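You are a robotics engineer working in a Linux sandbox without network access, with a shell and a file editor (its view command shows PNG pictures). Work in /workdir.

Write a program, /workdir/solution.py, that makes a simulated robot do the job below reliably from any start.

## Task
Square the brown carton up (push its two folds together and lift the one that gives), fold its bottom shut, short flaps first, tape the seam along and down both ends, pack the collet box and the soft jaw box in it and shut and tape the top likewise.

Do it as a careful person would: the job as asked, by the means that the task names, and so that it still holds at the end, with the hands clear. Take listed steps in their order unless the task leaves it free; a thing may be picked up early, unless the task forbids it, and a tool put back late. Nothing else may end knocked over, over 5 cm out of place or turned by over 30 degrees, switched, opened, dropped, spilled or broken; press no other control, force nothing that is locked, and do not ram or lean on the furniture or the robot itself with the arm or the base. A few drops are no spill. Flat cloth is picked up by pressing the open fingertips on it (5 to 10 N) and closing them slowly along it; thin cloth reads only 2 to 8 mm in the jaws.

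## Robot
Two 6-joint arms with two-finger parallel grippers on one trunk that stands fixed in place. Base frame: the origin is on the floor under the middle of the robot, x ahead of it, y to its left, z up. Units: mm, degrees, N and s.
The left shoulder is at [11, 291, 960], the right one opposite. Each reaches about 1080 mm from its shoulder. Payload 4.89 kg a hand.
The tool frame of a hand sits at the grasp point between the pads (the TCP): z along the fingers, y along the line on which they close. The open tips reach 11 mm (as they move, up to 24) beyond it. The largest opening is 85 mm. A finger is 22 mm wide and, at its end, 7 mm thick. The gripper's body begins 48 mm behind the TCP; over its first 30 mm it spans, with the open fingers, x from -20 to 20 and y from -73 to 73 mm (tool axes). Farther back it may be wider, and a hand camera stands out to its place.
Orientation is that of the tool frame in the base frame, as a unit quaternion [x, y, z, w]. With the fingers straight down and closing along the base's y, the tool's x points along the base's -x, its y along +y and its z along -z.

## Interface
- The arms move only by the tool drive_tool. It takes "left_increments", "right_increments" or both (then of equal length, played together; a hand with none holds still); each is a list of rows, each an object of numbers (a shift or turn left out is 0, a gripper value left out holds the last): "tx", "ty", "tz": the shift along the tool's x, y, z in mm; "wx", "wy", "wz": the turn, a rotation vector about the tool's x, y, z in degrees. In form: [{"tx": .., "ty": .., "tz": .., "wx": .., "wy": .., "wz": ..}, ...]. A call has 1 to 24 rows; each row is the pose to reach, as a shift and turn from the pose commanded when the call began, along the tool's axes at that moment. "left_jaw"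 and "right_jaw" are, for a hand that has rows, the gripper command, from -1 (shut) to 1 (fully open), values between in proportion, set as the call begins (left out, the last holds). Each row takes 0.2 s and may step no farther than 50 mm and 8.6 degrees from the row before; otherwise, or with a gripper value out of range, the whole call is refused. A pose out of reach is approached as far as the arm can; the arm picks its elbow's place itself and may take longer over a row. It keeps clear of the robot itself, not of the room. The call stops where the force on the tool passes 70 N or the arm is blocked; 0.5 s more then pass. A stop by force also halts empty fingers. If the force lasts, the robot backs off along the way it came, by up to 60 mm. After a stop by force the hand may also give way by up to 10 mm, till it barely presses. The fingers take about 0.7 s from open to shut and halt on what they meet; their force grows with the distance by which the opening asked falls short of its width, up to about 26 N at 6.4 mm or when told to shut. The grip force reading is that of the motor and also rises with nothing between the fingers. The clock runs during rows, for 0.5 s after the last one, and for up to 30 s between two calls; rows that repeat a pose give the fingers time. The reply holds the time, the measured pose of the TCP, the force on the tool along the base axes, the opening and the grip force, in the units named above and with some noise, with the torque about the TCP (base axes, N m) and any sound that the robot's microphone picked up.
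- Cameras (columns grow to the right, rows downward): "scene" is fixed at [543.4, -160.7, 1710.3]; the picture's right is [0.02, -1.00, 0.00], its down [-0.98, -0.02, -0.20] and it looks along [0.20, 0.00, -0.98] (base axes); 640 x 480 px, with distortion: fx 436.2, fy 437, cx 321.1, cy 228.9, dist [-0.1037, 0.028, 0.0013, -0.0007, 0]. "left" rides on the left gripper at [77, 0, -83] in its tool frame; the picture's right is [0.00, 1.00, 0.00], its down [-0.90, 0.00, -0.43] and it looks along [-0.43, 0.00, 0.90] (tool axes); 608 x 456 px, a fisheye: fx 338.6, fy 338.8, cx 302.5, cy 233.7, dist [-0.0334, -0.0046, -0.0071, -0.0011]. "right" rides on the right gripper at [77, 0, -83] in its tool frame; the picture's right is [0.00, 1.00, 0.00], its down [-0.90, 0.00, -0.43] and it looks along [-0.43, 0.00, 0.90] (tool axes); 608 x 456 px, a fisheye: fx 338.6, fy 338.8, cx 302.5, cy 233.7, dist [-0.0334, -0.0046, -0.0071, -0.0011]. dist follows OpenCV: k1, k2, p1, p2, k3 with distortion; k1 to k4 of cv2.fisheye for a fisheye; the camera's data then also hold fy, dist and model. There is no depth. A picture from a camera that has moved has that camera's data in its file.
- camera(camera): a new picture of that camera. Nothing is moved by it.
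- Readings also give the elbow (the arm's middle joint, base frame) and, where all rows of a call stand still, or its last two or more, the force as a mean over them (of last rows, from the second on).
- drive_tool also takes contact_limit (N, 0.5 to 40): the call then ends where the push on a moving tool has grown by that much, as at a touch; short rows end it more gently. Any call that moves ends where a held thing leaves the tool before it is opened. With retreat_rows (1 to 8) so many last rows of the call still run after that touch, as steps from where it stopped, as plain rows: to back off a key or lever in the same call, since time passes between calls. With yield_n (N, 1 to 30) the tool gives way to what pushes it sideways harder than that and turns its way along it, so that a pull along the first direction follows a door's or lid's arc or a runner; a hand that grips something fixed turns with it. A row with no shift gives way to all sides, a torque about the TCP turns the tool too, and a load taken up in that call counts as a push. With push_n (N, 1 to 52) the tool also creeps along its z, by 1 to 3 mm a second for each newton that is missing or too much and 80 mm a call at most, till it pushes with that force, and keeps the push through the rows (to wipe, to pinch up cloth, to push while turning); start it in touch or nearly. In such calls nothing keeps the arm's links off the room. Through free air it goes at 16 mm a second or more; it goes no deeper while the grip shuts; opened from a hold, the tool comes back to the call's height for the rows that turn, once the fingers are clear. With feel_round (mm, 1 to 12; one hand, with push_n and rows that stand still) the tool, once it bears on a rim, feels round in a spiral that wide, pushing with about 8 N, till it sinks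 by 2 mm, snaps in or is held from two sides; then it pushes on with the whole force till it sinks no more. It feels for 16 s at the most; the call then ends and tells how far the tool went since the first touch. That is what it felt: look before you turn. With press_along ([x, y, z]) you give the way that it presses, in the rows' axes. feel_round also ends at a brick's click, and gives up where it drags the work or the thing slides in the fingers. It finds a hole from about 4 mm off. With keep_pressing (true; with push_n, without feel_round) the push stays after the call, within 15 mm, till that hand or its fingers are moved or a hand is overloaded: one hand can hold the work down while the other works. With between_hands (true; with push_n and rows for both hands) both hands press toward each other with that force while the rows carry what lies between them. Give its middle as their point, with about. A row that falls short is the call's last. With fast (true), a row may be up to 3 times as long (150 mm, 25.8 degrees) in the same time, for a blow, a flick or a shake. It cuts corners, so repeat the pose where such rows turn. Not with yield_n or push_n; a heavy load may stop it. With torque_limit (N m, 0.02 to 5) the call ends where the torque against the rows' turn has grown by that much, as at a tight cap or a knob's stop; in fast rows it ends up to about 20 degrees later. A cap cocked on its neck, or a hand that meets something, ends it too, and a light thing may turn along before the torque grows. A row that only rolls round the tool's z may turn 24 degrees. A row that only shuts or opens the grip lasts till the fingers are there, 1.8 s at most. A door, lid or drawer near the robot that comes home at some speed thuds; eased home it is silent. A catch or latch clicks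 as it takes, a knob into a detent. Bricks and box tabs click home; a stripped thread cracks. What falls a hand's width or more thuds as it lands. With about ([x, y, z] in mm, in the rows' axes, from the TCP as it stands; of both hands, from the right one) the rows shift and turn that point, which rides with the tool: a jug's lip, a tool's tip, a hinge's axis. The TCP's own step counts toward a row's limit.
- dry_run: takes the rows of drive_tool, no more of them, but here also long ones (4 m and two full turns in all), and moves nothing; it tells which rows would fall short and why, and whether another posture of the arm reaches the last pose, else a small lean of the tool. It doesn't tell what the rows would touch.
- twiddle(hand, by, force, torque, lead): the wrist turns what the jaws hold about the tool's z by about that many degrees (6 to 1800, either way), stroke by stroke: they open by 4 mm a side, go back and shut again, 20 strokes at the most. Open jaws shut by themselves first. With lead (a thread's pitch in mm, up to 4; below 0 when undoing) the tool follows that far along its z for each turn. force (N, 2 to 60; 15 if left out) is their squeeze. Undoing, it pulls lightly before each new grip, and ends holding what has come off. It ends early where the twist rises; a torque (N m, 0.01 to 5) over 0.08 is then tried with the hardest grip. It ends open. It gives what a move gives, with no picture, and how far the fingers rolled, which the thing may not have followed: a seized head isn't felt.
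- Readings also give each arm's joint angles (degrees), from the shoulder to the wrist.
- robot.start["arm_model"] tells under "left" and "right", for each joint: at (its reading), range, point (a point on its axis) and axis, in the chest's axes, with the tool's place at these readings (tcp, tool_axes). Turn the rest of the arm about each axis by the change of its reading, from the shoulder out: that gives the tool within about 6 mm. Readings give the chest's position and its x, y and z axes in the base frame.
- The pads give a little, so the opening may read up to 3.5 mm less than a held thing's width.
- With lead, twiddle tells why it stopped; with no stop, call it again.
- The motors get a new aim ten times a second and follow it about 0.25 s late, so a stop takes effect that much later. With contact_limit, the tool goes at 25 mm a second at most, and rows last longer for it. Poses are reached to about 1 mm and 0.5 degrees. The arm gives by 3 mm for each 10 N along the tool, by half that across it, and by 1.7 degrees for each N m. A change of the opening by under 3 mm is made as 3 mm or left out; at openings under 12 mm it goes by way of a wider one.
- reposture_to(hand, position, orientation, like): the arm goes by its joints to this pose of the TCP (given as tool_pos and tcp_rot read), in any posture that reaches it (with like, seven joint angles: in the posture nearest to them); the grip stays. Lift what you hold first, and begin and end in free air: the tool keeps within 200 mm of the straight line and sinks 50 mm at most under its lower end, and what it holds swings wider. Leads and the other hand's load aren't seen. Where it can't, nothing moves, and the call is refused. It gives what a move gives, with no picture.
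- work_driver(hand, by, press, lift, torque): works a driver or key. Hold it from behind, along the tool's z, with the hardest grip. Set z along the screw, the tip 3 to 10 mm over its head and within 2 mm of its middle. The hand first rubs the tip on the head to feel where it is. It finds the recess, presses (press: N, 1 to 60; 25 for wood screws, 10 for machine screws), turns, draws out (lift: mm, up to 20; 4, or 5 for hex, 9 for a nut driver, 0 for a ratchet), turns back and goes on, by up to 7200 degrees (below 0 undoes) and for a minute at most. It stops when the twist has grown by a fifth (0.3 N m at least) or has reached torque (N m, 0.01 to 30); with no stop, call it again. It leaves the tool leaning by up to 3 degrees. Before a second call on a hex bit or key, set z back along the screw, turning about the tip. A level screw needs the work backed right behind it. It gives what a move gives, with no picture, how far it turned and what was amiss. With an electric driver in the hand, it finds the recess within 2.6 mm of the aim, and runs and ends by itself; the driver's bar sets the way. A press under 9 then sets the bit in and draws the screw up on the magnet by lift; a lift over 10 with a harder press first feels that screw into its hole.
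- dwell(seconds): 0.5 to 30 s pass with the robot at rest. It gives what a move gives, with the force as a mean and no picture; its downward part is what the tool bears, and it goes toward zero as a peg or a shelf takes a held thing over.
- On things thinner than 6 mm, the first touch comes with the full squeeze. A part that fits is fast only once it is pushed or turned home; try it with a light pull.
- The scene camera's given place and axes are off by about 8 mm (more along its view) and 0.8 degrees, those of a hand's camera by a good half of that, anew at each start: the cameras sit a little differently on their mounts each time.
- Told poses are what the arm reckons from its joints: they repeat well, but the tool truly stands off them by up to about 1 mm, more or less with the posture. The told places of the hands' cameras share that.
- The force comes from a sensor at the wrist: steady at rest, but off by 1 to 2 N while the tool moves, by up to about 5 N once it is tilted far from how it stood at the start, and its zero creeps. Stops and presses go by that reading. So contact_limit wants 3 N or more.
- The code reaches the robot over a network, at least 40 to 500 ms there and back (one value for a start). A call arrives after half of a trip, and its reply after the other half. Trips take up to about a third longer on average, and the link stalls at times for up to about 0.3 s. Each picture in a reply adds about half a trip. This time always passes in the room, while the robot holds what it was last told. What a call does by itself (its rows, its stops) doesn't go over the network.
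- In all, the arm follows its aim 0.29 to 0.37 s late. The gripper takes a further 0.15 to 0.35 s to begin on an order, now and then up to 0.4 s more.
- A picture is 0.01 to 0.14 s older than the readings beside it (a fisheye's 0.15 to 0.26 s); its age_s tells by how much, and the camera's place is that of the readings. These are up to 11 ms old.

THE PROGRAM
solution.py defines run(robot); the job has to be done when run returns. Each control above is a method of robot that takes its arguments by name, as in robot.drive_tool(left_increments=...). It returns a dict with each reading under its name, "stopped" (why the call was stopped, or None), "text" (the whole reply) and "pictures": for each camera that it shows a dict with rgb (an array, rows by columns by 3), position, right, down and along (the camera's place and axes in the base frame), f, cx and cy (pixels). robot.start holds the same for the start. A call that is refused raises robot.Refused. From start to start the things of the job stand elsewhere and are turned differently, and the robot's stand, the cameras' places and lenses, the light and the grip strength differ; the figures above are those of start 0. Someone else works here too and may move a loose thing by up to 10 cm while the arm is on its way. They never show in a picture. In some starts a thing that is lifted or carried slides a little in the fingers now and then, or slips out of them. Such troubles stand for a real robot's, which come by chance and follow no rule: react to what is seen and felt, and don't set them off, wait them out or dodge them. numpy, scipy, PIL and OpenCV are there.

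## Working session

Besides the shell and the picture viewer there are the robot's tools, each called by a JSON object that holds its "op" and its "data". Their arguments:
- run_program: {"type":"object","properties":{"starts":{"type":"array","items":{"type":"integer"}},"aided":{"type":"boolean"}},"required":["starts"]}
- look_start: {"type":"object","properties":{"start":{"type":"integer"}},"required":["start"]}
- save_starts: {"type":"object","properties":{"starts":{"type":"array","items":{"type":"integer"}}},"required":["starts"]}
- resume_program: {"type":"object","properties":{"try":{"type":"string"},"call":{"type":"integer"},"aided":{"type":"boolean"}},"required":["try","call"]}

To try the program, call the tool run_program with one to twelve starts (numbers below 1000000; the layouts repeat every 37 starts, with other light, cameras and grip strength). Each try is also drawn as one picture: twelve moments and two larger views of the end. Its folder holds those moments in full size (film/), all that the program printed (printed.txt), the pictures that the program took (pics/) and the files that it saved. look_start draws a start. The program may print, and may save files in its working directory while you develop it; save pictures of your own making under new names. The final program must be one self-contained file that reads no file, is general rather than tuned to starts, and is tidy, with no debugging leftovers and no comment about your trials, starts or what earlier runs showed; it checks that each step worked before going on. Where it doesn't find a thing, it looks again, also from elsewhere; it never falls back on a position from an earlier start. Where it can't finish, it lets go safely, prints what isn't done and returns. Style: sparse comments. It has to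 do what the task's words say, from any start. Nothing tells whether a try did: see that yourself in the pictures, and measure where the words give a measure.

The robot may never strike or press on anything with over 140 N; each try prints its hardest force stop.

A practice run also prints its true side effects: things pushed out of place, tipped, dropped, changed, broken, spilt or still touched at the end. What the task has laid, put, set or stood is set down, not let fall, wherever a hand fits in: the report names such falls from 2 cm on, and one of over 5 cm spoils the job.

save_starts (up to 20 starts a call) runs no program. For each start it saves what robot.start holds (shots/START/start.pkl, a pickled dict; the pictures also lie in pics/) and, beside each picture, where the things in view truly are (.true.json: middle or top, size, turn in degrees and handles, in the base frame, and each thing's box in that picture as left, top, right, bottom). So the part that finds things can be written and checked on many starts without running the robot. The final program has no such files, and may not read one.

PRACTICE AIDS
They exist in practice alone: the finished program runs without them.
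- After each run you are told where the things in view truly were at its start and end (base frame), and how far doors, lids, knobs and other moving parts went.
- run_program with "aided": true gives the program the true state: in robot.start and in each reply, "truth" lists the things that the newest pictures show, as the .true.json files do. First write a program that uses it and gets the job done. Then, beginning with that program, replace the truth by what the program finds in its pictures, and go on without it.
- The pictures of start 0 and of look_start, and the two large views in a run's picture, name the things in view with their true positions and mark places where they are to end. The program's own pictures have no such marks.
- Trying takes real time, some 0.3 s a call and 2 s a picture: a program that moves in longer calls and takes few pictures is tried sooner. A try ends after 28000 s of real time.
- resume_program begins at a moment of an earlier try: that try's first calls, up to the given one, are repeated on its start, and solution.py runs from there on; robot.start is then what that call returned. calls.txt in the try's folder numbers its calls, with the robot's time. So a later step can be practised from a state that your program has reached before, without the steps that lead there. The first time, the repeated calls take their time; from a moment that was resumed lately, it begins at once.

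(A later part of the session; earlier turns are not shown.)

View /workdir/runs/073_start353/film.png

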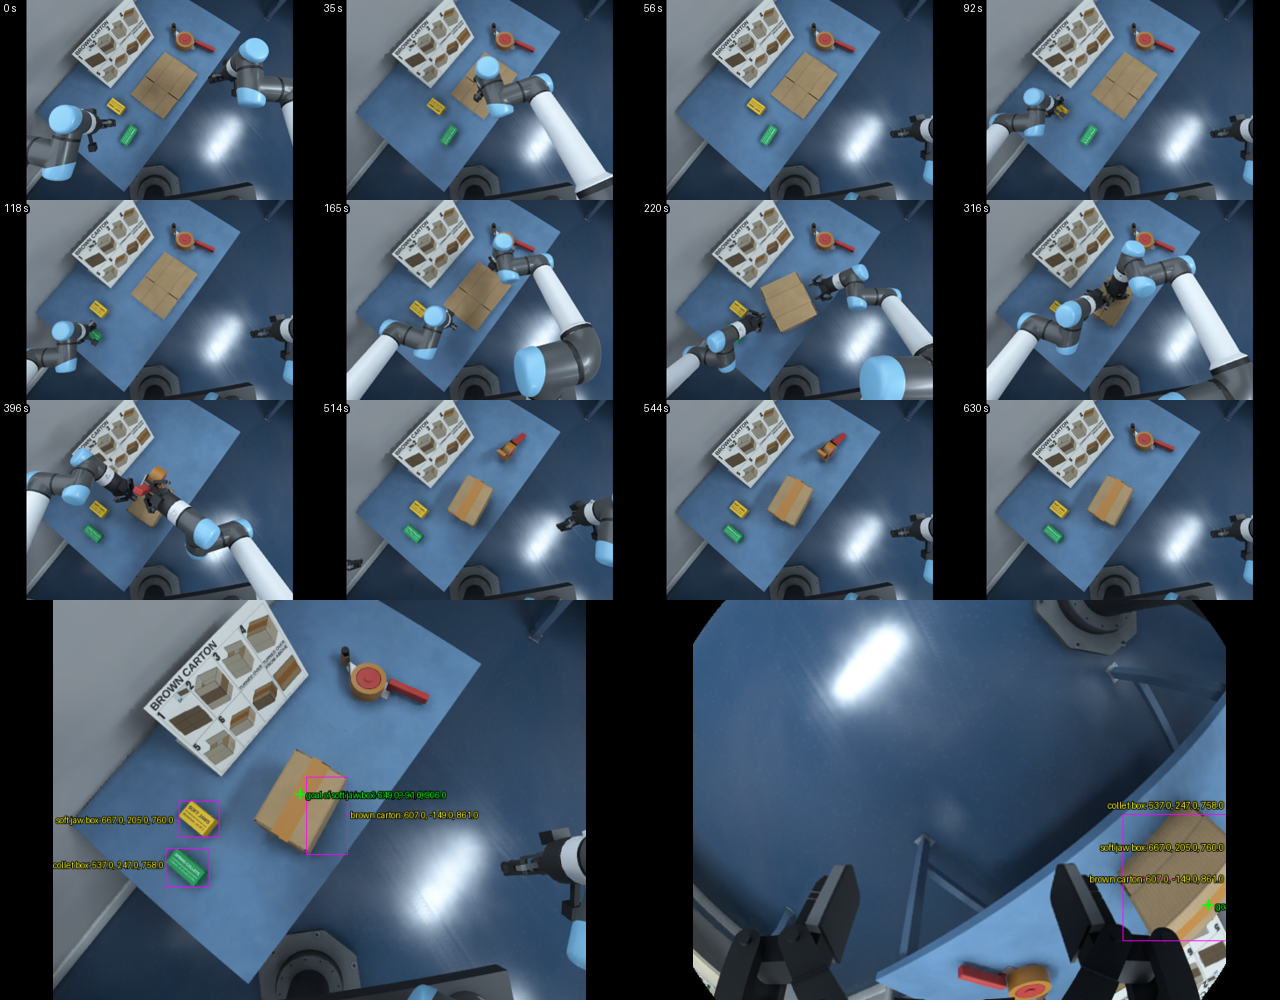

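```bash
cd /workdir; grep -n "met something" -B22 -A6 dev/base.py dev/job.py | head -120; sed -n 180,281p runs/073_start353/calls.txt | awk '{printf "%s %s %s | ", $1,$2,$4} END {print ""}'; ls runs/073_start353/pics | grep png | tail -30 | tr '\n' ' '
```

```text
dev/base.py-250-
dev/base.py-251-    def grip(self, rows=3, **jaws):
dev/base.py-252-        self.move(jaws=jaws, **{h: [self.aim[h]] * rows for h in jaws})
dev/base.py-253-
dev/base.py-254-    def lift(self, hand, by, **options):
dev/base.py-255-        self.move(**{hand: raised(hand, self.aim[hand], self.aim[hand][0][2] + by)}, **options)
dev/base.py-256-
dev/base.py-257-    def travel(self, height, jaws=None, carrying=(), **goals):
dev/base.py-258-        """Up to `height`, across and down to the goals."""
dev/base.py-259-        paths = {}
dev/base.py-260-        self.settle(*goals)
dev/base.py-261-        for h, goal in goals.items():
dev/base.py-262-            a, b = raised(h, self.aim[h], height), raised(h, goal, height)
dev/base.py-263-            paths[h] = a, swing(h, a, b), goal
dev/base.py-264-        n = max(len(p[1]) for p in paths.values())
dev/base.py-265-        paths = {h: [a] + [mid[(i * len(mid)) // n] for i in range(n)] + [goal] for h, (a, mid, goal) in paths.items()}
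dev/base.py-266-        return self.move(jaws=jaws, step=45., twist=8., carrying=carrying, **paths)
dev/base.py-267-
dev/base.py-268-    def come_down(self, height, jaws, **goals):
dev/base.py-269-        """Travels to above the goals and lowers the hands gently."""
dev/base.py-270-        self.travel(height, jaws, **{h: raised(h, goal, height) for h, goal in goals.items()})
dev/base.py-271-        if not self.move(step=5, contact_limit=8, **goals):
dev/base.py:272:            raise Trouble('a hand met something on its way down')
dev/base.py-273-        self.tare(*goals)
--
dev/job.py-33-        if not self.job.see_grip():
dev/job.py-34-            raise Trouble('the tape gun slid in the fingers')
dev/job.py-35-
dev/job.py-36-    def bear_on_end(self, side, height, angle):
dev/job.py-37-        """Feels for an end wall and presses the roller on it. Returns where it touches and where to keep it."""
dev/job.py-38-        self.arms.tare('right')
dev/job.py-39-        if self.move((side * 102, height, angle), contact_limit=4):
dev/job.py-40-            raise Trouble('the roller did not meet the end of the carton')
dev/job.py-41-        wall = self.roller()[0]
dev/job.py-42-        for depth in (3.5, 4.7, 6):
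dev/job.py-43-            self.move((wall - side * depth, height, angle), left=self.hold, step=3)
dev/job.py-44-            if side * self.arms.force('right') @ self.a > 4:
dev/job.py-45-                break
dev/job.py-46-        return wall, wall - side * depth
dev/job.py-47-
dev/job.py-48-    def up_right_end(self):
dev/job.py-49-        hold = placed(self.top - self.a * 65 - UP * 4, leaning(-self.a, 25), [11, 0, 18])
dev/job.py-50-        self.arms.come_down(self.top[2] + 90, {'left': 62}, left=shifted(hold, UP * 55))
dev/job.py-51-        self.arms.move(left=hold, step=6)
dev/job.py-52-        self.hold = hold
dev/job.py-53-        self.check_grip()
dev/job.py-54-        if not self.move((135, -46, 135), contact_limit=8):
dev/job.py:55:            raise Trouble('the tape gun met something')
dev/job.py-56-        self.check_grip()
dev/job.py-57-        wall, x = self.bear_on_end(1, -46, 135)
dev/job.py-58-        self.move((x, -12, 135))
dev/job.py-59-        self.move((wall - 1.5, -5.5, 110), (wall - 1.5, 2, 90), (wall - 4.5, 6.5, 75), (wall - 10.5, 8, 68),
dev/job.py-60-                  (82, 7, 66), (45, 7, 66))
dev/job.py-61-        return wall - LONG - 15
180 405.2 drive_tool | 181 408.7 drive_tool | 182 408.8 camera | 183 410.1 dwell | 184 411.6 drive_tool | 185 412.7 drive_tool | 186 413.6 drive_tool | 187 414.6 drive_tool | 188 416.1 drive_tool | 189 417.2 dwell | 190 418.6 drive_tool | 191 419.8 drive_tool | 192 421.1 drive_tool | 193 424.0 drive_tool | 194 429.0 drive_tool | 195 430.5 drive_tool | 196 432.7 drive_tool | 197 434.0 drive_tool | 198 439.2 drive_tool | 199 440.3 dwell | 200 440.4 camera | 201 440.5 camera | 202 445.3 drive_tool | 203 448.0 drive_tool | 204 449.7 drive_tool | 205 451.2 drive_tool | 206 452.6 drive_tool | 207 458.1 drive_tool | 208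 459.9 drive_tool | 209 460.0 camera | 210 465.8 drive_tool | 211 467.8 drive_tool | 212 468.8 dwell | 213 468.9 camera | 214 469.1 camera | 215 473.1 drive_tool | 216 475.7 drive_tool | 217 477.5 drive_tool | 218 478.8 drive_tool | 219 480.1 drive_tool | 220 485.7 drive_tool | 221 487.4 drive_tool | 222 487.5 camera | 223 493.3 drive_tool | 224 495.6 drive_tool | 225 496.7 dwell | 226 496.8 camera | 227 496.9 camera | 228 501.0 drive_tool | 229 503.7 drive_tool | 230 505.5 drive_tool | 231 506.8 drive_tool | 232 508.2 drive_tool | 233 513.8 drive_tool | 234 515.6 drive_tool | 235 515.6 camera | 236 521.5 drive_tool | 237 523.8 drive_tool | 238 524.9 dwell | 239 525.0 camera | 240 525.2 camera | 241 529.1 drive_tool | 242 531.8 drive_tool | 243 533.8 drive_tool | 244 535.1 drive_tool | 245 536.5 drive_tool | 246 542.0 drive_tool | 247 543.7 drive_tool | 248 543.8 camera | 249 549.7 drive_tool | 250 551.6 drive_tool | 251 552.7 dwell | 252 552.8 camera | 253 552.9 camera | 254 557.1 drive_tool | 255 559.8 drive_tool | 256 561.6 drive_tool | 257 562.9 drive_tool | 258 564.3 drive_tool | 259 569.8 drive_tool | 260 571.6 drive_tool | 261 575.3 drive_tool | 262 576.4 dwell | 263 576.5 camera | 264 584.4 drive_tool | 265 586.9 drive_tool | 266 590.0 drive_tool | 267 594.7 drive_tool | 268 595.9 drive_tool | 269 601.4 drive_tool | 270 604.5 drive_tool | 271 605.6 dwell | 272 605.7 camera | 273 611.2 drive_tool | 274 613.7 drive_tool | 275 617.7 drive_tool | 276 618.7 drive_tool | 277 619.6 drive_tool | 278 623.6 drive_tool | 279 624.7 dwell | 280 624.8 camera | 281 629.6 drive_tool | 
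156_left.png 157_right.png 168_left.png 169_right.png 179_left.png 180_right.png 184_right.png 193_right.png 196_left.png 201_right.png 203_right.png 214_right.png 219_right.png 238_left.png 239_right.png 248_scene.png 252_left.png 253_right.png 262_scene.png 266_left.png 267_right.png 276_scene.png 280_left.png 281_right.png 290_scene.png 294_left.png 295_right.png 306_right.png 316_right.png 324_right.png 
```

```bash
cd /workdir; wc -l dev/*.py; cat dev/base.py
```

```text
   273 dev/base.py
    41 dev/body.py
    26 dev/cam.py
    28 dev/dbg.py
    20 dev/e1.py
    12 dev/e10.py
    21 dev/e11.py
    23 dev/e12.py
    20 dev/e13.py
    16 dev/e14.py
    21 dev/e15.py
    31 dev/e16.py
    26 dev/e17.py
    22 dev/e18.py
    12 dev/e19.py
    22 dev/e2.py
    10 dev/e20.py
    26 dev/e21.py
    11 dev/e3.py
    26 dev/e4.py
    21 dev/e5.py
    22 dev/e6.py
    18 dev/e7.py
    24 dev/e8.py
    21 dev/e9.py
     5 dev/ed.py
    44 dev/ex.py
     6 dev/final.py
  1607 dev/final_055.py
  1650 dev/final_065.py
  1650 dev/final_066.py
  1683 dev/final_069.py
  1698 dev/final_073.py
   138 dev/find.py
   129 dev/find_069.py
   943 dev/job.py
   711 dev/job_045.py
   808 dev/job_051.py
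   875 dev/job_055.py
   919 dev/job_063.py
   920 dev/job_066.py
   940 dev/job_069.py
   639 dev/job_old.py
    28 dev/kin.py
    69 dev/lib0.py
    98 dev/mock.py
     7 dev/off.py
     1 dev/plan.py
    72 dev/poses.py
    16 dev/run.py
    14 dev/sheet.py
    18 dev/t.py
    24 dev/tail.py
    20 dev/tools.py
   287 dev/vision.py
   273 dev/vision_066.py
   284 dev/vision_069.py
    12 dev/x1.py
    15 dev/x10.py
    26 dev/x11.py
     2 dev/x12.py
    17 dev/x13.py
    10 dev/x14.py
    13 dev/x15.py
    49 dev/x16.py
    16 dev/x2.py
    22 dev/x3.py
    26 dev/x4.py
    27 dev/x5.py
    24 dev/x6.py
    15 dev/x7.py
    24 dev/x8.py
    21 dev/x9.py
 17688 total
import re
from contextlib import suppress
from itertools import product, takewhile
from typing import NamedTuple

import numpy as np
import cv2
from scipy.spatial.transform import Rotation

UP = np.array([0., 0., 1.])
HANDS = ('left', 'right')
SIDES = {'left': -1, 'right': 1}
TIP = 23.5          # shut fingertips beyond the TCP
HAND_OUTLINE = np.array([[98, 0, -105], [-56, 0, -100], [0, 73, -60], [0, -73, -60]])


class Trouble(Exception):
    pass


# ---------------------------------------------------------------- geometry

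def unit(v):
    v = np.asarray(v, float)
    return v / np.linalg.norm(v)


def cosd(a):
    return np.cos(np.radians(a))


def sind(a):
    return np.sin(np.radians(a))


def heading(yaw):
    return np.array([cosd(yaw), sind(yaw), 0.])


def wrap(angle, period=360):
    return (angle + period / 2) % period - period / 2


def turn(axis, angle):
    return Rotation.from_rotvec(unit(axis) * np.radians(angle)).as_matrix()


def axes(z, x):
    z = unit(z)
    x = unit(x - z * (x @ z))
    return np.column_stack([x, np.cross(z, x), z])


def leaning(side, lean):
    """Tool axes with the wrist leaning toward `side` and the camera on that side."""
    return axes(-UP * cosd(lean) - side * sind(lean), side * cosd(lean) - UP * sind(lean))


def placed(point, R, offset):
    """The pose that puts the tool point `offset` at `point`."""
    return np.asarray(point, float) - R @ np.asarray(offset, float), R


def located(pose, point):
    return pose[0] + pose[1] @ np.asarray(point, float)


def toward(start, goal, most):
    return start + (goal - start) * min(1., most / (np.linalg.norm(goal - start) + 1e-9))


def shifted(pose, by):
    return pose[0] + by, pose[1]


def compose(A, B):
    return A[0] + A[1] @ B[0], A[1] @ B[1]


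def inverse(A):
    return -A[1].T @ A[0], A[1].T


def backed(pose, by):
    return pose[0] - pose[1][:, 2] * by, pose[1]


def angle_between(A, B):
    return np.degrees(Rotation.from_matrix(A.T @ B).magnitude())


# ---------------------------------------------------------------- kinematics

MIRROR = np.diag([1., -1., 1.])
SHOULDER = np.array([60., -420., 960.])
UPPER, FORE, SIDE, WRIST, HAND = 425., 392., 134., 100., 242.
LIMITS = np.array([[-170, 170], [-95, 112], [2, 164], [-66, 273], [0, 170], [-175, 175]], float)


def solve(hand, pose):
    """Joint angles, the stretch from shoulder to wrist, and the places of the wrist's joints."""
    p, R = pose
    if hand == 'left':
        p, R = MIRROR @ p, MIRROR @ R @ MIRROR
    z = R[:, 2]
    w = p - HAND * z - SHOULDER
    q1 = np.arctan2(w[1], w[0]) - np.arcsin(min(1., SIDE / np.hypot(w[0], w[1])))
    out = np.array([np.cos(q1), np.sin(q1), 0.])
    side = np.cross(UP, out)
    link = unit(np.cross(z, side) + 1e-9)
    w1 = w - WRIST * link
    stretch = np.hypot(w1 @ out, w1[2])
    q3 = np.arccos(np.clip((stretch ** 2 - UPPER ** 2 - FORE ** 2) / (2 * UPPER * FORE), -1, 1))
    q2 = np.arctan2(w1 @ out, w1[2]) - np.arctan2(FORE * np.sin(q3), UPPER + FORE * np.cos(q3))
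    q4 = q2 + q3 + np.pi / 2 - np.arctan2(link @ out, link[2])
    q5 = np.arccos(np.clip(z @ side, -1, 1))
    q6 = np.arctan2(R[:, 0] @ np.cross(link, z), -R[:, 0] @ link)
    q = np.degrees([q1, q2, q3, q4, q5, q6])
    q[3] = wrap(q[3] - 103.5) + 103.5
    points = SHOULDER + np.array([w1 - 127 * side, w1, w])
    return q, stretch, points @ MIRROR if hand == 'left' else points


def tool_axes(hand, q):
    out = heading(q[0])
    side = np.cross(UP, out)
    pitch = q[1] + q[2] + 90 - q[3]
    link = out * sind(pitch) + UP * cosd(pitch)
    z = cosd(q[4]) * side + sind(q[4]) * np.cross(side, link)
    R = axes(z, -cosd(q[5]) * link + sind(q[5]) * np.cross(link, z))
    return MIRROR @ R @ MIRROR if hand == 'left' else R


def slack(hand, pose):
    """Positive where the arm reaches the pose; about degrees or mm to spare."""
    q, stretch, _ = solve(hand, pose)
    return min((q - LIMITS[:, 0]).min(), (LIMITS[:, 1] - q).min(), q[4] - 8, UPPER + FORE - 2 - stretch)


def from_shoulder(point):
    return np.linalg.norm(point[:2] - SHOULDER[:2])


def joint_travel(hand, start, goal):
    return np.abs(solve(hand, goal)[0] - solve(hand, start)[0]).max()


def raised(hand, pose, height):
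    """The pose taken up to a height, and drawn toward the shoulder if it is out of reach there."""
    p = pose[0] + UP * max(0., height - pose[0][2])
    inward = unit((SHOULDER * [1, SIDES[hand], 1] - p) * [1, 1, 0])
    options = [(p + inward * back, pose[1]) for back in range(0, int(p[2] - pose[0][2]) + 1, 10)]
    return next((option for option in options if slack(hand, option) > 5), options[0])


def swing(hand, start, goal):
    """A straight path whose turn follows the joints, so that none passes its end."""
    qa, qb = solve(hand, start)[0], solve(hand, goal)[0]
    n = int(max(np.abs(qb - qa)[3:].max() / 12, angle_between(start[1], goal[1]) / 12)) + 1
    return [(start[0] + (goal[0] - start[0]) * s, tool_axes(hand, qa + (qb - qa) * s))
            for s in np.arange(1, n) / n] + [goal]


# ---------------------------------------------------------------- the arms

class Arms:
    def __init__(self, robot):
        self.robot = robot
        self.read = dict(robot.start)
        self.aim = {h: self.pose(h) for h in HANDS}
        self.zero = {h: np.zeros(3) for h in HANDS}
        self.heard = ''

    def pose(self, hand):
        return (np.array(self.read[hand + '_tool_pos'], float),
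                Rotation.from_quat(self.read[hand + '_tcp_rot']).as_matrix())

    def force(self, hand):
        return np.array(self.read[hand + '_force'], float) - self.zero[hand]

    def width(self, hand):
        return float(self.read[hand + '_width'])

    def wait(self, seconds=.5):
        self.read.update(self.robot.dwell(seconds=seconds))

    def tare(self, *hands):
        self.wait()
        for h in hands:
            self.zero[h] = np.array(self.read[h + '_force'], float)

    def picture(self, camera):
        self.read.update(self.robot.camera(camera=camera))
        return self.read['pictures'][camera]

    def rows(self, paths, step, twist):
        at = dict(self.aim)
        rows = {h: [] for h in paths}
        for i in range(max(len(p) for p in paths.values())):
            to = {h: p[min(i, len(p) - 1)] for h, p in paths.items()}
            n = max(max(np.linalg.norm(to[h][0] - at[h][0]) / step, angle_between(at[h][1], to[h][1]) / twist)
                    for h in paths)
            n = int(n - 1e-6) + 1
            for h in paths:
                spin = Rotation.from_matrix(at[h][1].T @ to[h][1]).as_rotvec()
                rows[h] += [(at[h][0] + (to[h][0] - at[h][0]) * s, at[h][1] @ Rotation.from_rotvec(spin * s).as_matrix())
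                            for s in np.arange(1, n + 1) / n]
                at[h] = to[h]
        return rows

    def move(self, left=None, right=None, step=30., twist=7., jaws=None, carrying=(), **options):
        """Drives through poses; jaws are openings in mm. False if a touch, or the loss of what is carried, ended it."""
        paths = {h: p if isinstance(p, list) else [p] for h, p in zip(HANDS, (left, right)) if p is not None}
        rows = self.rows(paths, step, twist)
        while any(rows.values()):
            call = dict(options)
            for h in rows:
                p0, R0 = self.aim[h]
                call[h + '_increments'] = [
                    dict(zip(('tx', 'ty', 'tz', 'wx', 'wy', 'wz'), map(float, [
                        *(R0.T @ (p - p0)), *Rotation.from_matrix(R0.T @ R).as_rotvec(degrees=True)])))
                    for p, R in rows[h][:24]]
                if jaws and h in jaws:
                    call[h + '_jaw'] = float(np.clip(jaws[h] / 42.5 - 1, -1, 1))
            reply = self.robot.drive_tool(**call)
            self.read.update(reply)
            self.heard += ' ' + (reply.get('heard') or '')
            DEBUG(self, reply)
            if reply['stopped']:
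                self.settle(*HANDS)
                lost = 'left the tool' in reply['stopped']
                if 'as much as was asked' in reply['stopped'] or lost and any(h + ' hand' in reply['stopped'] for h in carrying):
                    return False
                if not lost:
                    raise Trouble('a move was stopped')
                done = max(int(re.search(r'row (\d+)', reply['stopped']).group(1)) - 1, 0)
                rows = self.rows({h: rows[h][done:] for h in rows}, step, twist)
                continue
            for h in rows:
                self.aim[h], rows[h] = rows[h][:24][-1], rows[h][24:]
                if any(key.startswith(h + ' hand') for key in reply):
                    miss = np.linalg.norm(self.pose(h)[0] - self.aim[h][0]) + angle_between(self.pose(h)[1], self.aim[h][1])
                    if miss > 10:
                        self.settle(h)
                        raise Trouble(f'the {h} arm fell short')
        return True

    def settle(self, *hands):
        self.aim.update({h: self.pose(h) for h in hands})

    def grip(self, rows=3, **jaws):
        self.move(jaws=jaws, **{h: [self.aim[h]] * rows for h in jaws})

    def lift(self, hand, by, **options):
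        self.move(**{hand: raised(hand, self.aim[hand], self.aim[hand][0][2] + by)}, **options)

    def travel(self, height, jaws=None, carrying=(), **goals):
        """Up to `height`, across and down to the goals."""
        paths = {}
        self.settle(*goals)
        for h, goal in goals.items():
            a, b = raised(h, self.aim[h], height), raised(h, goal, height)
            paths[h] = a, swing(h, a, b), goal
        n = max(len(p[1]) for p in paths.values())
        paths = {h: [a] + [mid[(i * len(mid)) // n] for i in range(n)] + [goal] for h, (a, mid, goal) in paths.items()}
        return self.move(jaws=jaws, step=45., twist=8., carrying=carrying, **paths)

    def come_down(self, height, jaws, **goals):
        """Travels to above the goals and lowers the hands gently."""
        self.travel(height, jaws, **{h: raised(h, goal, height) for h, goal in goals.items()})
        if not self.move(step=5, contact_limit=8, **goals):
            raise Trouble('a hand met something on its way down')
        self.tare(*goals)
```

```bash
cd /workdir; sed -n 1,480p dev/job.py
```

```text
# ---------------------------------------------------------------- one pass of the tape gun

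class Taping:
    """Gun poses are the roller's place along and above the middle of the seam, and the handle's angle."""

    def __init__(self, job):
        self.job, self.arms = job, job.arms
        self.a, self.v = job.carton.ways
        self.top = job.carton.centre + UP * ON_BOTTOM
        self.angle = READY_ANGLE
        self.hold = None    # the left hand's pose while it holds the carton down

    def gun(self, along, height, angle):
        return compose(gun_upright(self.top + self.a * along + UP * height, -self.a, angle), self.job.gun_grip)

    def roller(self):
        gun = compose(self.arms.pose('right'), inverse(self.job.gun_grip))
        return np.array([self.a, self.v, UP]) @ (located(gun, ROLLER) - self.top)

    def move(self, *points, step=8, **options):
        self.angle = points[-1][2]
        done = self.arms.move(right=[self.gun(*p) for p in points], step=step, twist=5, carrying=['right'], **options)
        SAY(self.job, f"{np.array(points[-1])} {self.roller()} w{self.arms.width('right')} {self.arms.heard[-30:]}")
        if not self.job.holds_gun():
            raise Trouble('the tape gun slipped out')
        if np.linalg.norm(self.arms.force('right')) > 22:
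            raise Trouble('the tape gun is caught')
        return done

    def check_grip(self):
        if not self.job.see_grip():
            raise Trouble('the tape gun slid in the fingers')

    def bear_on_end(self, side, height, angle):
        """Feels for an end wall and presses the roller on it. Returns where it touches and where to keep it."""
        self.arms.tare('right')
        if self.move((side * 102, height, angle), contact_limit=4):
            raise Trouble('the roller did not meet the end of the carton')
        wall = self.roller()[0]
        for depth in (3.5, 4.7, 6):
            self.move((wall - side * depth, height, angle), left=self.hold, step=3)
            if side * self.arms.force('right') @ self.a > 4:
                break
        return wall, wall - side * depth

    def up_right_end(self):
        hold = placed(self.top - self.a * 65 - UP * 4, leaning(-self.a, 25), [11, 0, 18])
        self.arms.come_down(self.top[2] + 90, {'left': 62}, left=shifted(hold, UP * 55))
        self.arms.move(left=hold, step=6)
        self.hold = hold
        self.check_grip()
        if not self.move((135, -46, 135), contact_limit=8):
            raise Trouble('the tape gun met something')
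        self.check_grip()
        wall, x = self.bear_on_end(1, -46, 135)
        self.move((x, -12, 135))
        self.move((wall - 1.5, -5.5, 110), (wall - 1.5, 2, 90), (wall - 4.5, 6.5, 75), (wall - 10.5, 8, 68),
                  (82, 7, 66), (45, 7, 66))
        return wall - LONG - 15

    def along_seam(self, middle):
        """The left hand makes way and holds the carton at its far edge."""
        arms, a = self.arms, self.a
        hold = placed(self.top - a * 40 + self.v * 58 - UP * 5, leaning(self.v, 40), [11, 0, TIP])
        lifted = shifted(arms.aim['left'], UP * 30)
        off, over = shifted(lifted, UP * 20 - a * 30), shifted(hold, UP * 45 - a * 30)
        self.hold = None
        arms.move(left=[lifted, off] + swing('left', off, over) + [shifted(hold, UP * 30)], jaws={'left': 0})
        self.hold = hold
        self.check_grip()
        self.move((45, 7, 66), left=hold)
        self.move((0, 7, 62), (-50, 7, 55), (middle - 97, 7, 45))
        self.move((middle - 113, 9, 40), (middle - 125, 2, 32), (middle - 125, -7, 24))

    def down_left_end(self):
        self.check_grip()
        wall, _ = self.bear_on_end(-1, -7, 24)
        self.move((wall - 7, -7, 24), (wall - 7, -22, 24))      # the roller would catch on the wall's upper edge
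        wall, x = self.bear_on_end(-1, -22, 24)
        self.move((x, -49, 31))
        self.arms.heard = ''
        for angle, gap in ((56, .5), (60, -1), (63, -2)):       # tips the blade onto the wall
            if 'snap' not in self.arms.heard:
                self.move((wall - gap, -45, 44), (wall - gap, -45, angle))

    def leave(self):
        """The carton is held down till the gun is away, since uncut tape would drag it."""
        if self.arms.width('right') > 8:
            x, _, height = self.roller()
            x += 30 * np.sign(x) * (height < 0)
            angle = np.clip(self.angle, 50, READY_ANGLE)
            over = [(0, 45, 75)] if x < 0 else []
            way = [(x, height, self.angle), (x, 45, angle), *over, (220, 45, READY_ANGLE)]
            self.arms.move(left=self.hold, right=[self.gun(*point) for point in way], step=45, twist=8, carrying=['right'])
        self.arms.settle('left')
        self.arms.lift('left', 35, step=10)

    def run(self):
        try:
            self.along_seam(self.up_right_end())
            self.down_left_end()
        finally:
            self.leave()


# ---------------------------------------------------------------- the job

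class Job:
    def __init__(self, robot):
        self.arms = Arms(robot)
        self.mounts = {camera: np.zeros(6) for camera in ('scene',) + HANDS}
        self.carton = self.table = self.leaflet = self.spot = None
        self.boxes, self.packed, self.seated, self.box_grip = {}, {}, set(), None
        self.gun = self.gun_home = self.gun_grip = None

    # ------------------------------------------------------------ looking

    def view(self, camera):
        return View(camera, self.arms.picture(camera), self.mounts)

    def passing(self):
        """A height at which the empty hands pass over the carton."""
        return max(self.carton.top + 45 if self.carton else 0, TABLE + 210)

    def view_from(self, hand, pose):
        self.arms.travel(self.passing(), jaws={hand: 85}, **{hand: pose})
        self.arms.wait()
        return self.view(hand)

    def go_home(self, *hands):
        away = [h for h in hands if np.linalg.norm(self.arms.aim[h][0] - HOME[h][0]) > 10]
        if away:
            self.arms.travel(self.passing(), jaws={h: 85 for h in away}, **{h: HOME[h] for h in away})

    def search(self, finder, what, hands=HANDS):
        """Looks from above, then with the hands from several places."""
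        self.go_home(*hands)
        found = finder(self.view('scene'))
        for hand in hands:
            spots = ((950, -400), (900, -150), (700, -250)) if hand == 'right' else ((600, 250), (550, 0), (750, 50))
            for spot in spots:
                if found is None:
                    self.go_home(*(h for h in hands if h != hand))
                    found = finder(self.view_from(hand, above(hand, spot, 200, 330)))
        if found is None:
            raise Trouble(f'the {what} is not in sight')
        return found

    def calibrate(self):
        """Finds the cameras' true mounts from turned and shifted views of the flat carton."""
        self.mounts.update({camera: np.zeros(6) for camera in self.mounts})
        guess = self.search(find_flat, 'carton')
        a, views = heading(WORK_YAW)[:2], []
        for hand, stands in (('left', ((135, 0), (225, -110), (225, 60), (315, 0))),
                             ('right', ((225, 110), (225, -60), (135, 0), (45, 0)))):
            views += [self.view_from(hand, above(hand, guess.xy + a * shift, yaw, 190)) for yaw, shift in stands]
            self.go_home(hand)
        views.append(self.view('scene'))
        pose, agree, against = fit(views, flat_carton, [*guess.xy, guess.yaw], [50, 50, 20], 'brown', cameras=tuple(self.mounts))
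        LOG(self, 'calibrate', pose, agree, against)
        if agree < 300 or against > .06:
            raise Trouble('the views of the carton disagree')
        self.carton = Carton(pose[:2], pose[2])
        return views[-1]

    def survey(self):
        scene = self.calibrate()
        self.table, self.leaflet = find_table(scene) or self.search(find_table, 'table')
        for name in BOXES:
            self.boxes[name] = find_box(scene, name) or self.search(lambda view: find_box(view, name), name)
        self.gun, _ = find_gun(scene) or self.search(find_gun, 'tape gun')
        self.spot = self.work_spot()
        LOG(self, 'survey', self.spot, self.gun)

    def from_leaflet(self, point):
        return 1e3 if self.leaflet is None else -inside(self.leaflet, point)

    def from_carton(self, point):
        carton = self.carton
        if carton.corner < 8:
            return 1e3
        return max(np.abs((point - carton.centre) @ level(carton.yaw)) - [LONG + 10, WIDE + 30, carton.top - carton.centre[2]])

    def clearance(self, point):
        """How far a point is from the leaflet and from the opened carton."""
        return min(self.from_leaflet(point), self.from_carton(point))

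    def room(self, pose):
        return min(self.clearance(point) for point in pose[0] + HAND_OUTLINE @ pose[1].T)

    def work_spot(self):
        a, v = level(WORK_YAW)[:2, :2].T
        gun = np.array([located(lying_gun(*self.gun), [x, y, 0])[:2]
                        for x, y in ((-150, 8), (-80, 8), (0, -50), (38, -64), (76, -50), (141, 40))])

        def cost(p):
            beside = (gun - p)[np.abs((gun - p) @ v) < 140] @ a
            lacks = (135 - inside(self.table, p), 245 - self.from_leaflet(p), 300 - beside.min(initial=1e3),
                     from_shoulder(p + a * 150) - 800)
            return np.linalg.norm(p - BEST_SPOT) + np.maximum(lacks, 0) @ [12, 6, 6, 3]
        return min((BEST_SPOT + a * i + v * j for i in range(-160, 61, 10) for j in range(-200, 101, 5)), key=cost)

    def end_views(self, hands, over):
        poses = {}
        for h in hands:
            out = SIDES[h] * self.carton.ways[0]
            options = [(np.array([*self.carton.xy, over]) + out * (175 - 5 * k), leaning(out, 12 - k)) for k in range(13)]
            overhead_view = above(h, self.carton.xy, self.carton.yaw - 90, over + 40 - TABLE)
            poses[h] = next((pose for pose in options if slack(h, pose) > 6), overhead_view)
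        self.arms.travel(over, jaws={h: 85 for h in hands}, **poses)
        self.arms.wait()
        return [self.view(h) for h in hands]

    def see_carton(self, hands=HANDS, others=()):
        """Fits the opened carton, as it should be or as one of the `others`, to views of its ends."""
        def best(fits):
            return max(fits, key=lambda f: f[1] * (1 - 1.5 * f[2]) * (1.15 if f is fits[0] else 1))

        guesses = [self.carton, *others]
        for attempt in range(4):
            views = self.end_views(hands, max(g.top for g in guesses) + 45)
            carton, agree, against = best([g.fitted(views) for g in guesses])
            if agree < 30 * len(views) or against > .2:
                LOG(self, 'poor', carton.xy, carton.yaw, agree, against)
                near = best([self.carton._replace(xy=self.carton.xy + [i, j], yaw=self.carton.yaw + spin).fitted(views, 20.)
                             for i, j, spin in product(range(-90, 91, 45), range(-90, 91, 45), (0, -30, 30))])[0]
                carton, agree, against = best([g._replace(xy=near.xy, yaw=near.yaw).fitted(views) for g in guesses]
                                              + [(carton, agree, against)])
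            LOG(self, 'carton', carton.turns, np.array([*carton.xy, carton.yaw, carton.corner, *carton.upper]), agree, against)
            if agree >= 30 * len(views) and against <= .35:
                moved, self.carton = np.linalg.norm(carton.xy - self.carton.xy), carton
                if moved < 60:
                    return views
            elif attempt:
                self.carton = self.carton._replace(xy=self.search(find_opened, 'carton', hands))
            guesses = [g._replace(xy=self.carton.xy, yaw=self.carton.yaw) for g in guesses]
        raise Trouble('the carton is not as it should be')

    # ------------------------------------------------------------ sliding things

    def stroke(self, hand, path, height, opening):
        """Poses that take the fingertips along a path of x, y and turn, as far as the arm reaches."""
        path = np.array(path, float)
        path = np.vstack([np.linspace(p, q, int(np.abs((q - p) / [15, 15, 4]).max()) + 2) for p, q in zip(path, path[1:])])
        tip = np.interp(opening, (0, 60, 85), (TIP, 18.5, 11))

        def possible(pose):
            return slack(hand, pose) > 8 and (pose[0] + HAND_OUTLINE @ pose[1].T)[:, 2].min() > TABLE + 25

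        def reached(side, lean):
            poses = (placed([x, y, height], leaning(heading(side + spin), lean), [11 * np.sign(lean), 0, tip]) for x, y, spin in path)
            return list(takewhile(possible, poses)), lean

        def room(pose):
            return min(self.room(pose), *(self.from_carton(joint) - 60 for joint in solve(hand, pose)[2]))

        def merit(option):
            poses, lean = option
            return 25 * len(poses) - abs(lean) + min(min(slack(hand, p), 30) + 5 * min(room(p), 20) for p in poses[::3])

        options = [reached(side, lean) for side in range(0, 360, 15) for lean in (0, 20, -20, 35, -35, 50, -50, 60)]
        if not any(poses for poses, _ in options):
            raise Trouble('a thing lies out of reach')
        return max((option for option in options if option[0]), key=merit)[0]

    def drag(self, hand, path, height, opening, press=5):
        """Presses the fingertips on a thing and slides it. False if it was not there."""
        arms, poses = self.arms, self.stroke(hand, path, height, opening)
        arms.travel(self.passing(), jaws={hand: opening}, **{hand: shifted(poses[0], UP * 25)})
        touched = not arms.move(step=4, contact_limit=press, **{hand: shifted(poses[0], -UP * 1.6 * press)})
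        level_off = arms.aim[hand][0][2] - poses[0][0][2]
        on_it = touched and level_off < 8
        if on_it:
            arms.move(**{hand: [shifted(pose, UP * (level_off - .8 * press)) for pose in poses]})
        SAY(self, f'dragged {on_it} off {level_off:.1f} {len(poses)} z {poses[0][1][:, 2]}')
        arms.lift(hand, 35)
        return on_it

    # ------------------------------------------------------------ the boxes

    def loose_boxes(self):
        return [name for name in BOXES if name not in self.packed]

    def note_boxes(self, view):
        found = {name: find_box(view, name) for name in self.loose_boxes()}
        self.boxes.update({name: box for name, box in found.items() if box})
        return found

    def see_box(self, name):
        for attempt in range(3):
            found = self.note_boxes(self.view_from('left', above('left', self.boxes[name][0], 225 - 45 * attempt, 170)))[name]
            LOG(self, name, found, truth(self.arms).get(name, {}).get('centre'))
            if found:
                return
            self.boxes[name] = self.search(lambda view: find_box(view, name), name)
        raise Trouble(f'the {name} is not seen from near')

    def free_box(self, name):
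        """Slides a box away from what keeps the fingers from it."""
        pose, size = self.boxes[name]
        others = [self.boxes[other][0][:2] for other in self.loose_boxes() if other != name]

        def space(p):
            return min(self.clearance(np.array([*p, TABLE])) - 40, inside(self.table, p) - 30,
                       *(np.linalg.norm(p - other) - 70 for other in others))
        goal = max((pose[:2] + 50 * heading(way)[:2] for way in range(0, 360, 20)), key=space)
        self.drag('left', [(*pose[:2], 0), (*goal, 0)], TABLE + size[2], 20)

    def take_box(self, name):
        """Lifts a box by its middle, a little off the table. Returns the hand's pose where it took it."""
        arms, blocked_at = self.arms, None
        for _ in range(6):
            self.see_box(name)
            (x, y, yaw), size = self.boxes[name]
            if blocked_at and np.hypot(x - blocked_at[0], y - blocked_at[1]) < 8:
                self.free_box(name)
                blocked_at = None
                continue
            grips = [upright(np.array([x, y, TABLE + size[2] - 3]) - heading(way) * 8, way) for way in (yaw, yaw + 180)]
            grip = max(grips, key=lambda g: min(slack('left', g), 25) + min(self.room(g), 50))
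            arms.travel(self.passing(), jaws={'left': size[1] + 16}, left=backed(grip, 150 if self.room(grip) < 20 else 40))
            if arms.move(left=grip, step=10, contact_limit=6):
                arms.grip(5, left=0)
                self.box_grip = grip
                arms.move(left=backed(grip, 48), step=15)
                SAY(self, f"took {arms.width('left')}")
                if abs(arms.width('left') - size[1] + 1.5) < 5:
                    return grip
                self.set_down(grip, 85)
            else:
                blocked_at = x, y
            arms.move(left=backed(arms.aim['left'], 70))
        raise Trouble(f'the {name} could not be taken')

    def set_down(self, pose, opening):
        """Lowers what the left hand holds till it bears, and lets go."""
        self.arms.move(left=shifted(pose, -UP * 8), step=4, contact_limit=4)
        self.arms.grip(4, left=opening)
        self.box_grip = None

    def put_back(self):
        """Returns a box that is still in the hand to where it was taken."""
        grip, self.box_grip = self.box_grip, None
        if grip is None:
            return
        self.arms.wait(1.)
        if 25 < self.arms.width('left') < 60:
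            if self.arms.travel(self.passing() + 40, left=backed(grip, 25), carrying=['left']):
                self.set_down(grip, 85)

    def aside(self, point):
        """How far a box at this point would stay clear of the carton's and the hands' room."""
        a, v = level(WORK_YAW)[:2, :2].T
        d = point - self.spot
        start, goal = self.carton.xy, self.spot + a * WIDE
        swept = min(np.linalg.norm(point - start - (goal - start) * s) for s in np.linspace(0, 1, 8))
        return min(np.linalg.norm(d) - 260, max(min(-385 - d @ a, -1), abs(d @ v) - 135), swept - 265)

    def parking_spot(self, name):
        a, v = level(WORK_YAW)[:2, :2].T
        other = next(pose[:2] for n, (pose, _) in self.boxes.items() if n != name)

        def cost(p):
            lacks = (70 - inside(self.table, p), 70 - inside(self.table, p + v * 100), 115 - self.from_leaflet(p),
                     125 - np.linalg.norm(p - other), 15 - self.aside(p), 10 - slack('left', upright([*p, TABLE + 40], 180)))
            return np.linalg.norm(p - self.boxes[name][0][:2]) + np.maximum(lacks, 0) @ [40, 10, 20, 20, 15, 40]
        return min((self.spot + a * i + v * j for i in range(-520, -150, 15) for j in range(-150, 400, 15)), key=cost)

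    def park_box(self, name):
        """Sets a box aside, carrying it low and round the leaflet."""
        arms, v = self.arms, heading(WORK_YAW + 90)
        spot = self.parking_spot(name)
        for _ in range(4):
            grip = self.take_box(name)
            size = self.boxes[name][1]
            down = upright([*(spot + v[:2] * 8), grip[0][2]], WORK_YAW - 90)
            front = 1e4 if self.leaflet is None else (self.leaflet[:, 0] @ v[:2]).min() - 140
            via = [shifted(pose, v * min(front - pose[0] @ v, 0) + UP * 48) for pose in (grip, down)]
            if arms.move(left=via[:1] + swing('left', *via) + [backed(down, 48), backed(down, 12)],
                         step=35, twist=8, carrying=['left']):
                self.set_down(down, size[1] + 16)
            self.boxes[name] = np.array([*arms.aim['left'][0][:2], WORK_YAW - 90]), size
            arms.move(left=backed(arms.aim['left'], 70))
            self.see_box(name)
            LOG(self, 'parked', name, self.boxes[name][0], spot)
            if self.aside(self.boxes[name][0][:2]) > min(self.aside(spot) - 15, 0):
                return
        raise Trouble(f'the {name} stays in the way')

    def make_room(self):
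        self.go_home(*HANDS)
        self.note_boxes(self.view('scene'))
        for name in sorted(self.loose_boxes(), key=lambda n: -self.aside(self.boxes[n][0][:2])):
            if self.aside(self.boxes[name][0][:2]) < 0:
                self.park_box(name)

    # ------------------------------------------------------------ squaring

    def see_flat(self):
        for attempt in range(3):
            found = find_flat(self.view_from('right', above('right', self.carton.xy, 225 - 45 * attempt, 230)))
            self.carton = found or self.search(find_flat, 'carton')
            if found:
                return
        raise Trouble('the flat carton is not seen from near')

    def slide_flat(self):
        """Slides the flat carton to the work spot, turning it where it has room. It lags behind the fingers' turn."""
        self.go_home('left')
        goal = self.spot + heading(WORK_YAW)[:2] * WIDE
        for _ in range(8):
            self.see_flat()
            start, spin = self.carton.xy, wrap(WORK_YAW - self.carton.yaw)
            LOG(self, 'flat', start, self.carton.yaw)
            if np.linalg.norm(start - goal) < 15 and abs(spin) < 5:
                return
            path = [(*(start + (goal - start) * s), 1.3 * spin * t) for s, t in ((0, 0), (.7, .2), (1, .6), (1, 1))]
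            if self.drag('right', path, TABLE + 2 * BOARD, 85):
                self.carton = Carton(goal, WORK_YAW)
        raise Trouble('the flat carton does not come to the work spot')

    def lift_fold(self):
        """Pushes the two folds together and lifts the right one past the square, since it springs back."""
        arms, corner, a = self.arms, self.carton.corner, self.carton.ways[0]
        foot = np.array([*self.carton.xy, TABLE]) - a * WIDE * cosd(corner)

        def left(s, h=3., lean=0.):
            return placed(foot + a * s + UP * (h + 22 * sind(lean)), leaning(-a, lean), [-11, 0, TIP])

        def right(s, h):
            return placed(foot + a * s + UP * h, leaning(a, 0), [-11, 0, TIP])

        def at(angle, squeeze=0.):
            radius = np.interp(angle, (45, 73), (140, 126))
            return {'left': left(squeeze - LONG, 3, np.interp(angle, (30, 40, 70), (0, 10, 50))),
                    'right': right(99 + radius * cosd(angle) - squeeze, max(radius * sind(angle) - 8 * max(cosd(angle), 0), 2))}

        def squeeze():
            return min(SIDES[h] * arms.force(h) @ a for h in HANDS)

        first = corner if corner > 8 else 0
        beside = at(first, -12)
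        arms.come_down(TABLE + 60 + 2 * WIDE * sind(corner), {h: 0 for h in HANDS}, **beside)
        if not first:
            arms.move(step=5, **paths([at(0, -4), at(0, 19), at(0, 19)]))
            SAY(self, 'squeezed')
            gives = squeeze() > 10
            if gives:
                rise = [at(*step) for step in ((6, 19), (9, 16), (13, 11), (20, 5), (30, 2), (40, 0))]
                arms.move(step=7, **paths(rise))
                SAY(self, 'risen')
                gives = squeeze() < 22
                if not gives:
                    arms.move(step=7, **paths([at(angle) for angle in (30, 20, 10)]))
            if not gives:
                arms.move(step=8, **beside)
                return False
        arms.move(step=7, **paths([at(angle) for angle in (*range(20, 121, 10), 125) if angle > (first or 40)]))
        SAY(self, 'lifted')
        arms.wait(SET_TIME)
        arms.move(right=[at(angle)['right'] for angle in (110, 95, 85)], step=12)
        arms.move(left=[left(-115, 3, 50), left(-200, 90, 50)], right=[right(140, 130), right(160, 190)], step=12)
        self.carton = self.carton._replace(xy=foot[:2], corner=87.)
        return True

    def square(self):
        for _ in range(5):
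            if self.carton.corner < 8:
                self.slide_flat()
            if self.lift_fold():
                xy, a = self.carton.xy, self.carton.ways[0][:2]
                self.see_carton(others=[self.carton._replace(xy=xy + a * WIDE * cosd(c), corner=c) for c in (2, 25, 45, 65)])
                if abs(self.carton.corner - 90) < 7:
                    return
        raise Trouble('the carton does not stay square')

    # ------------------------------------------------------------ turning
```

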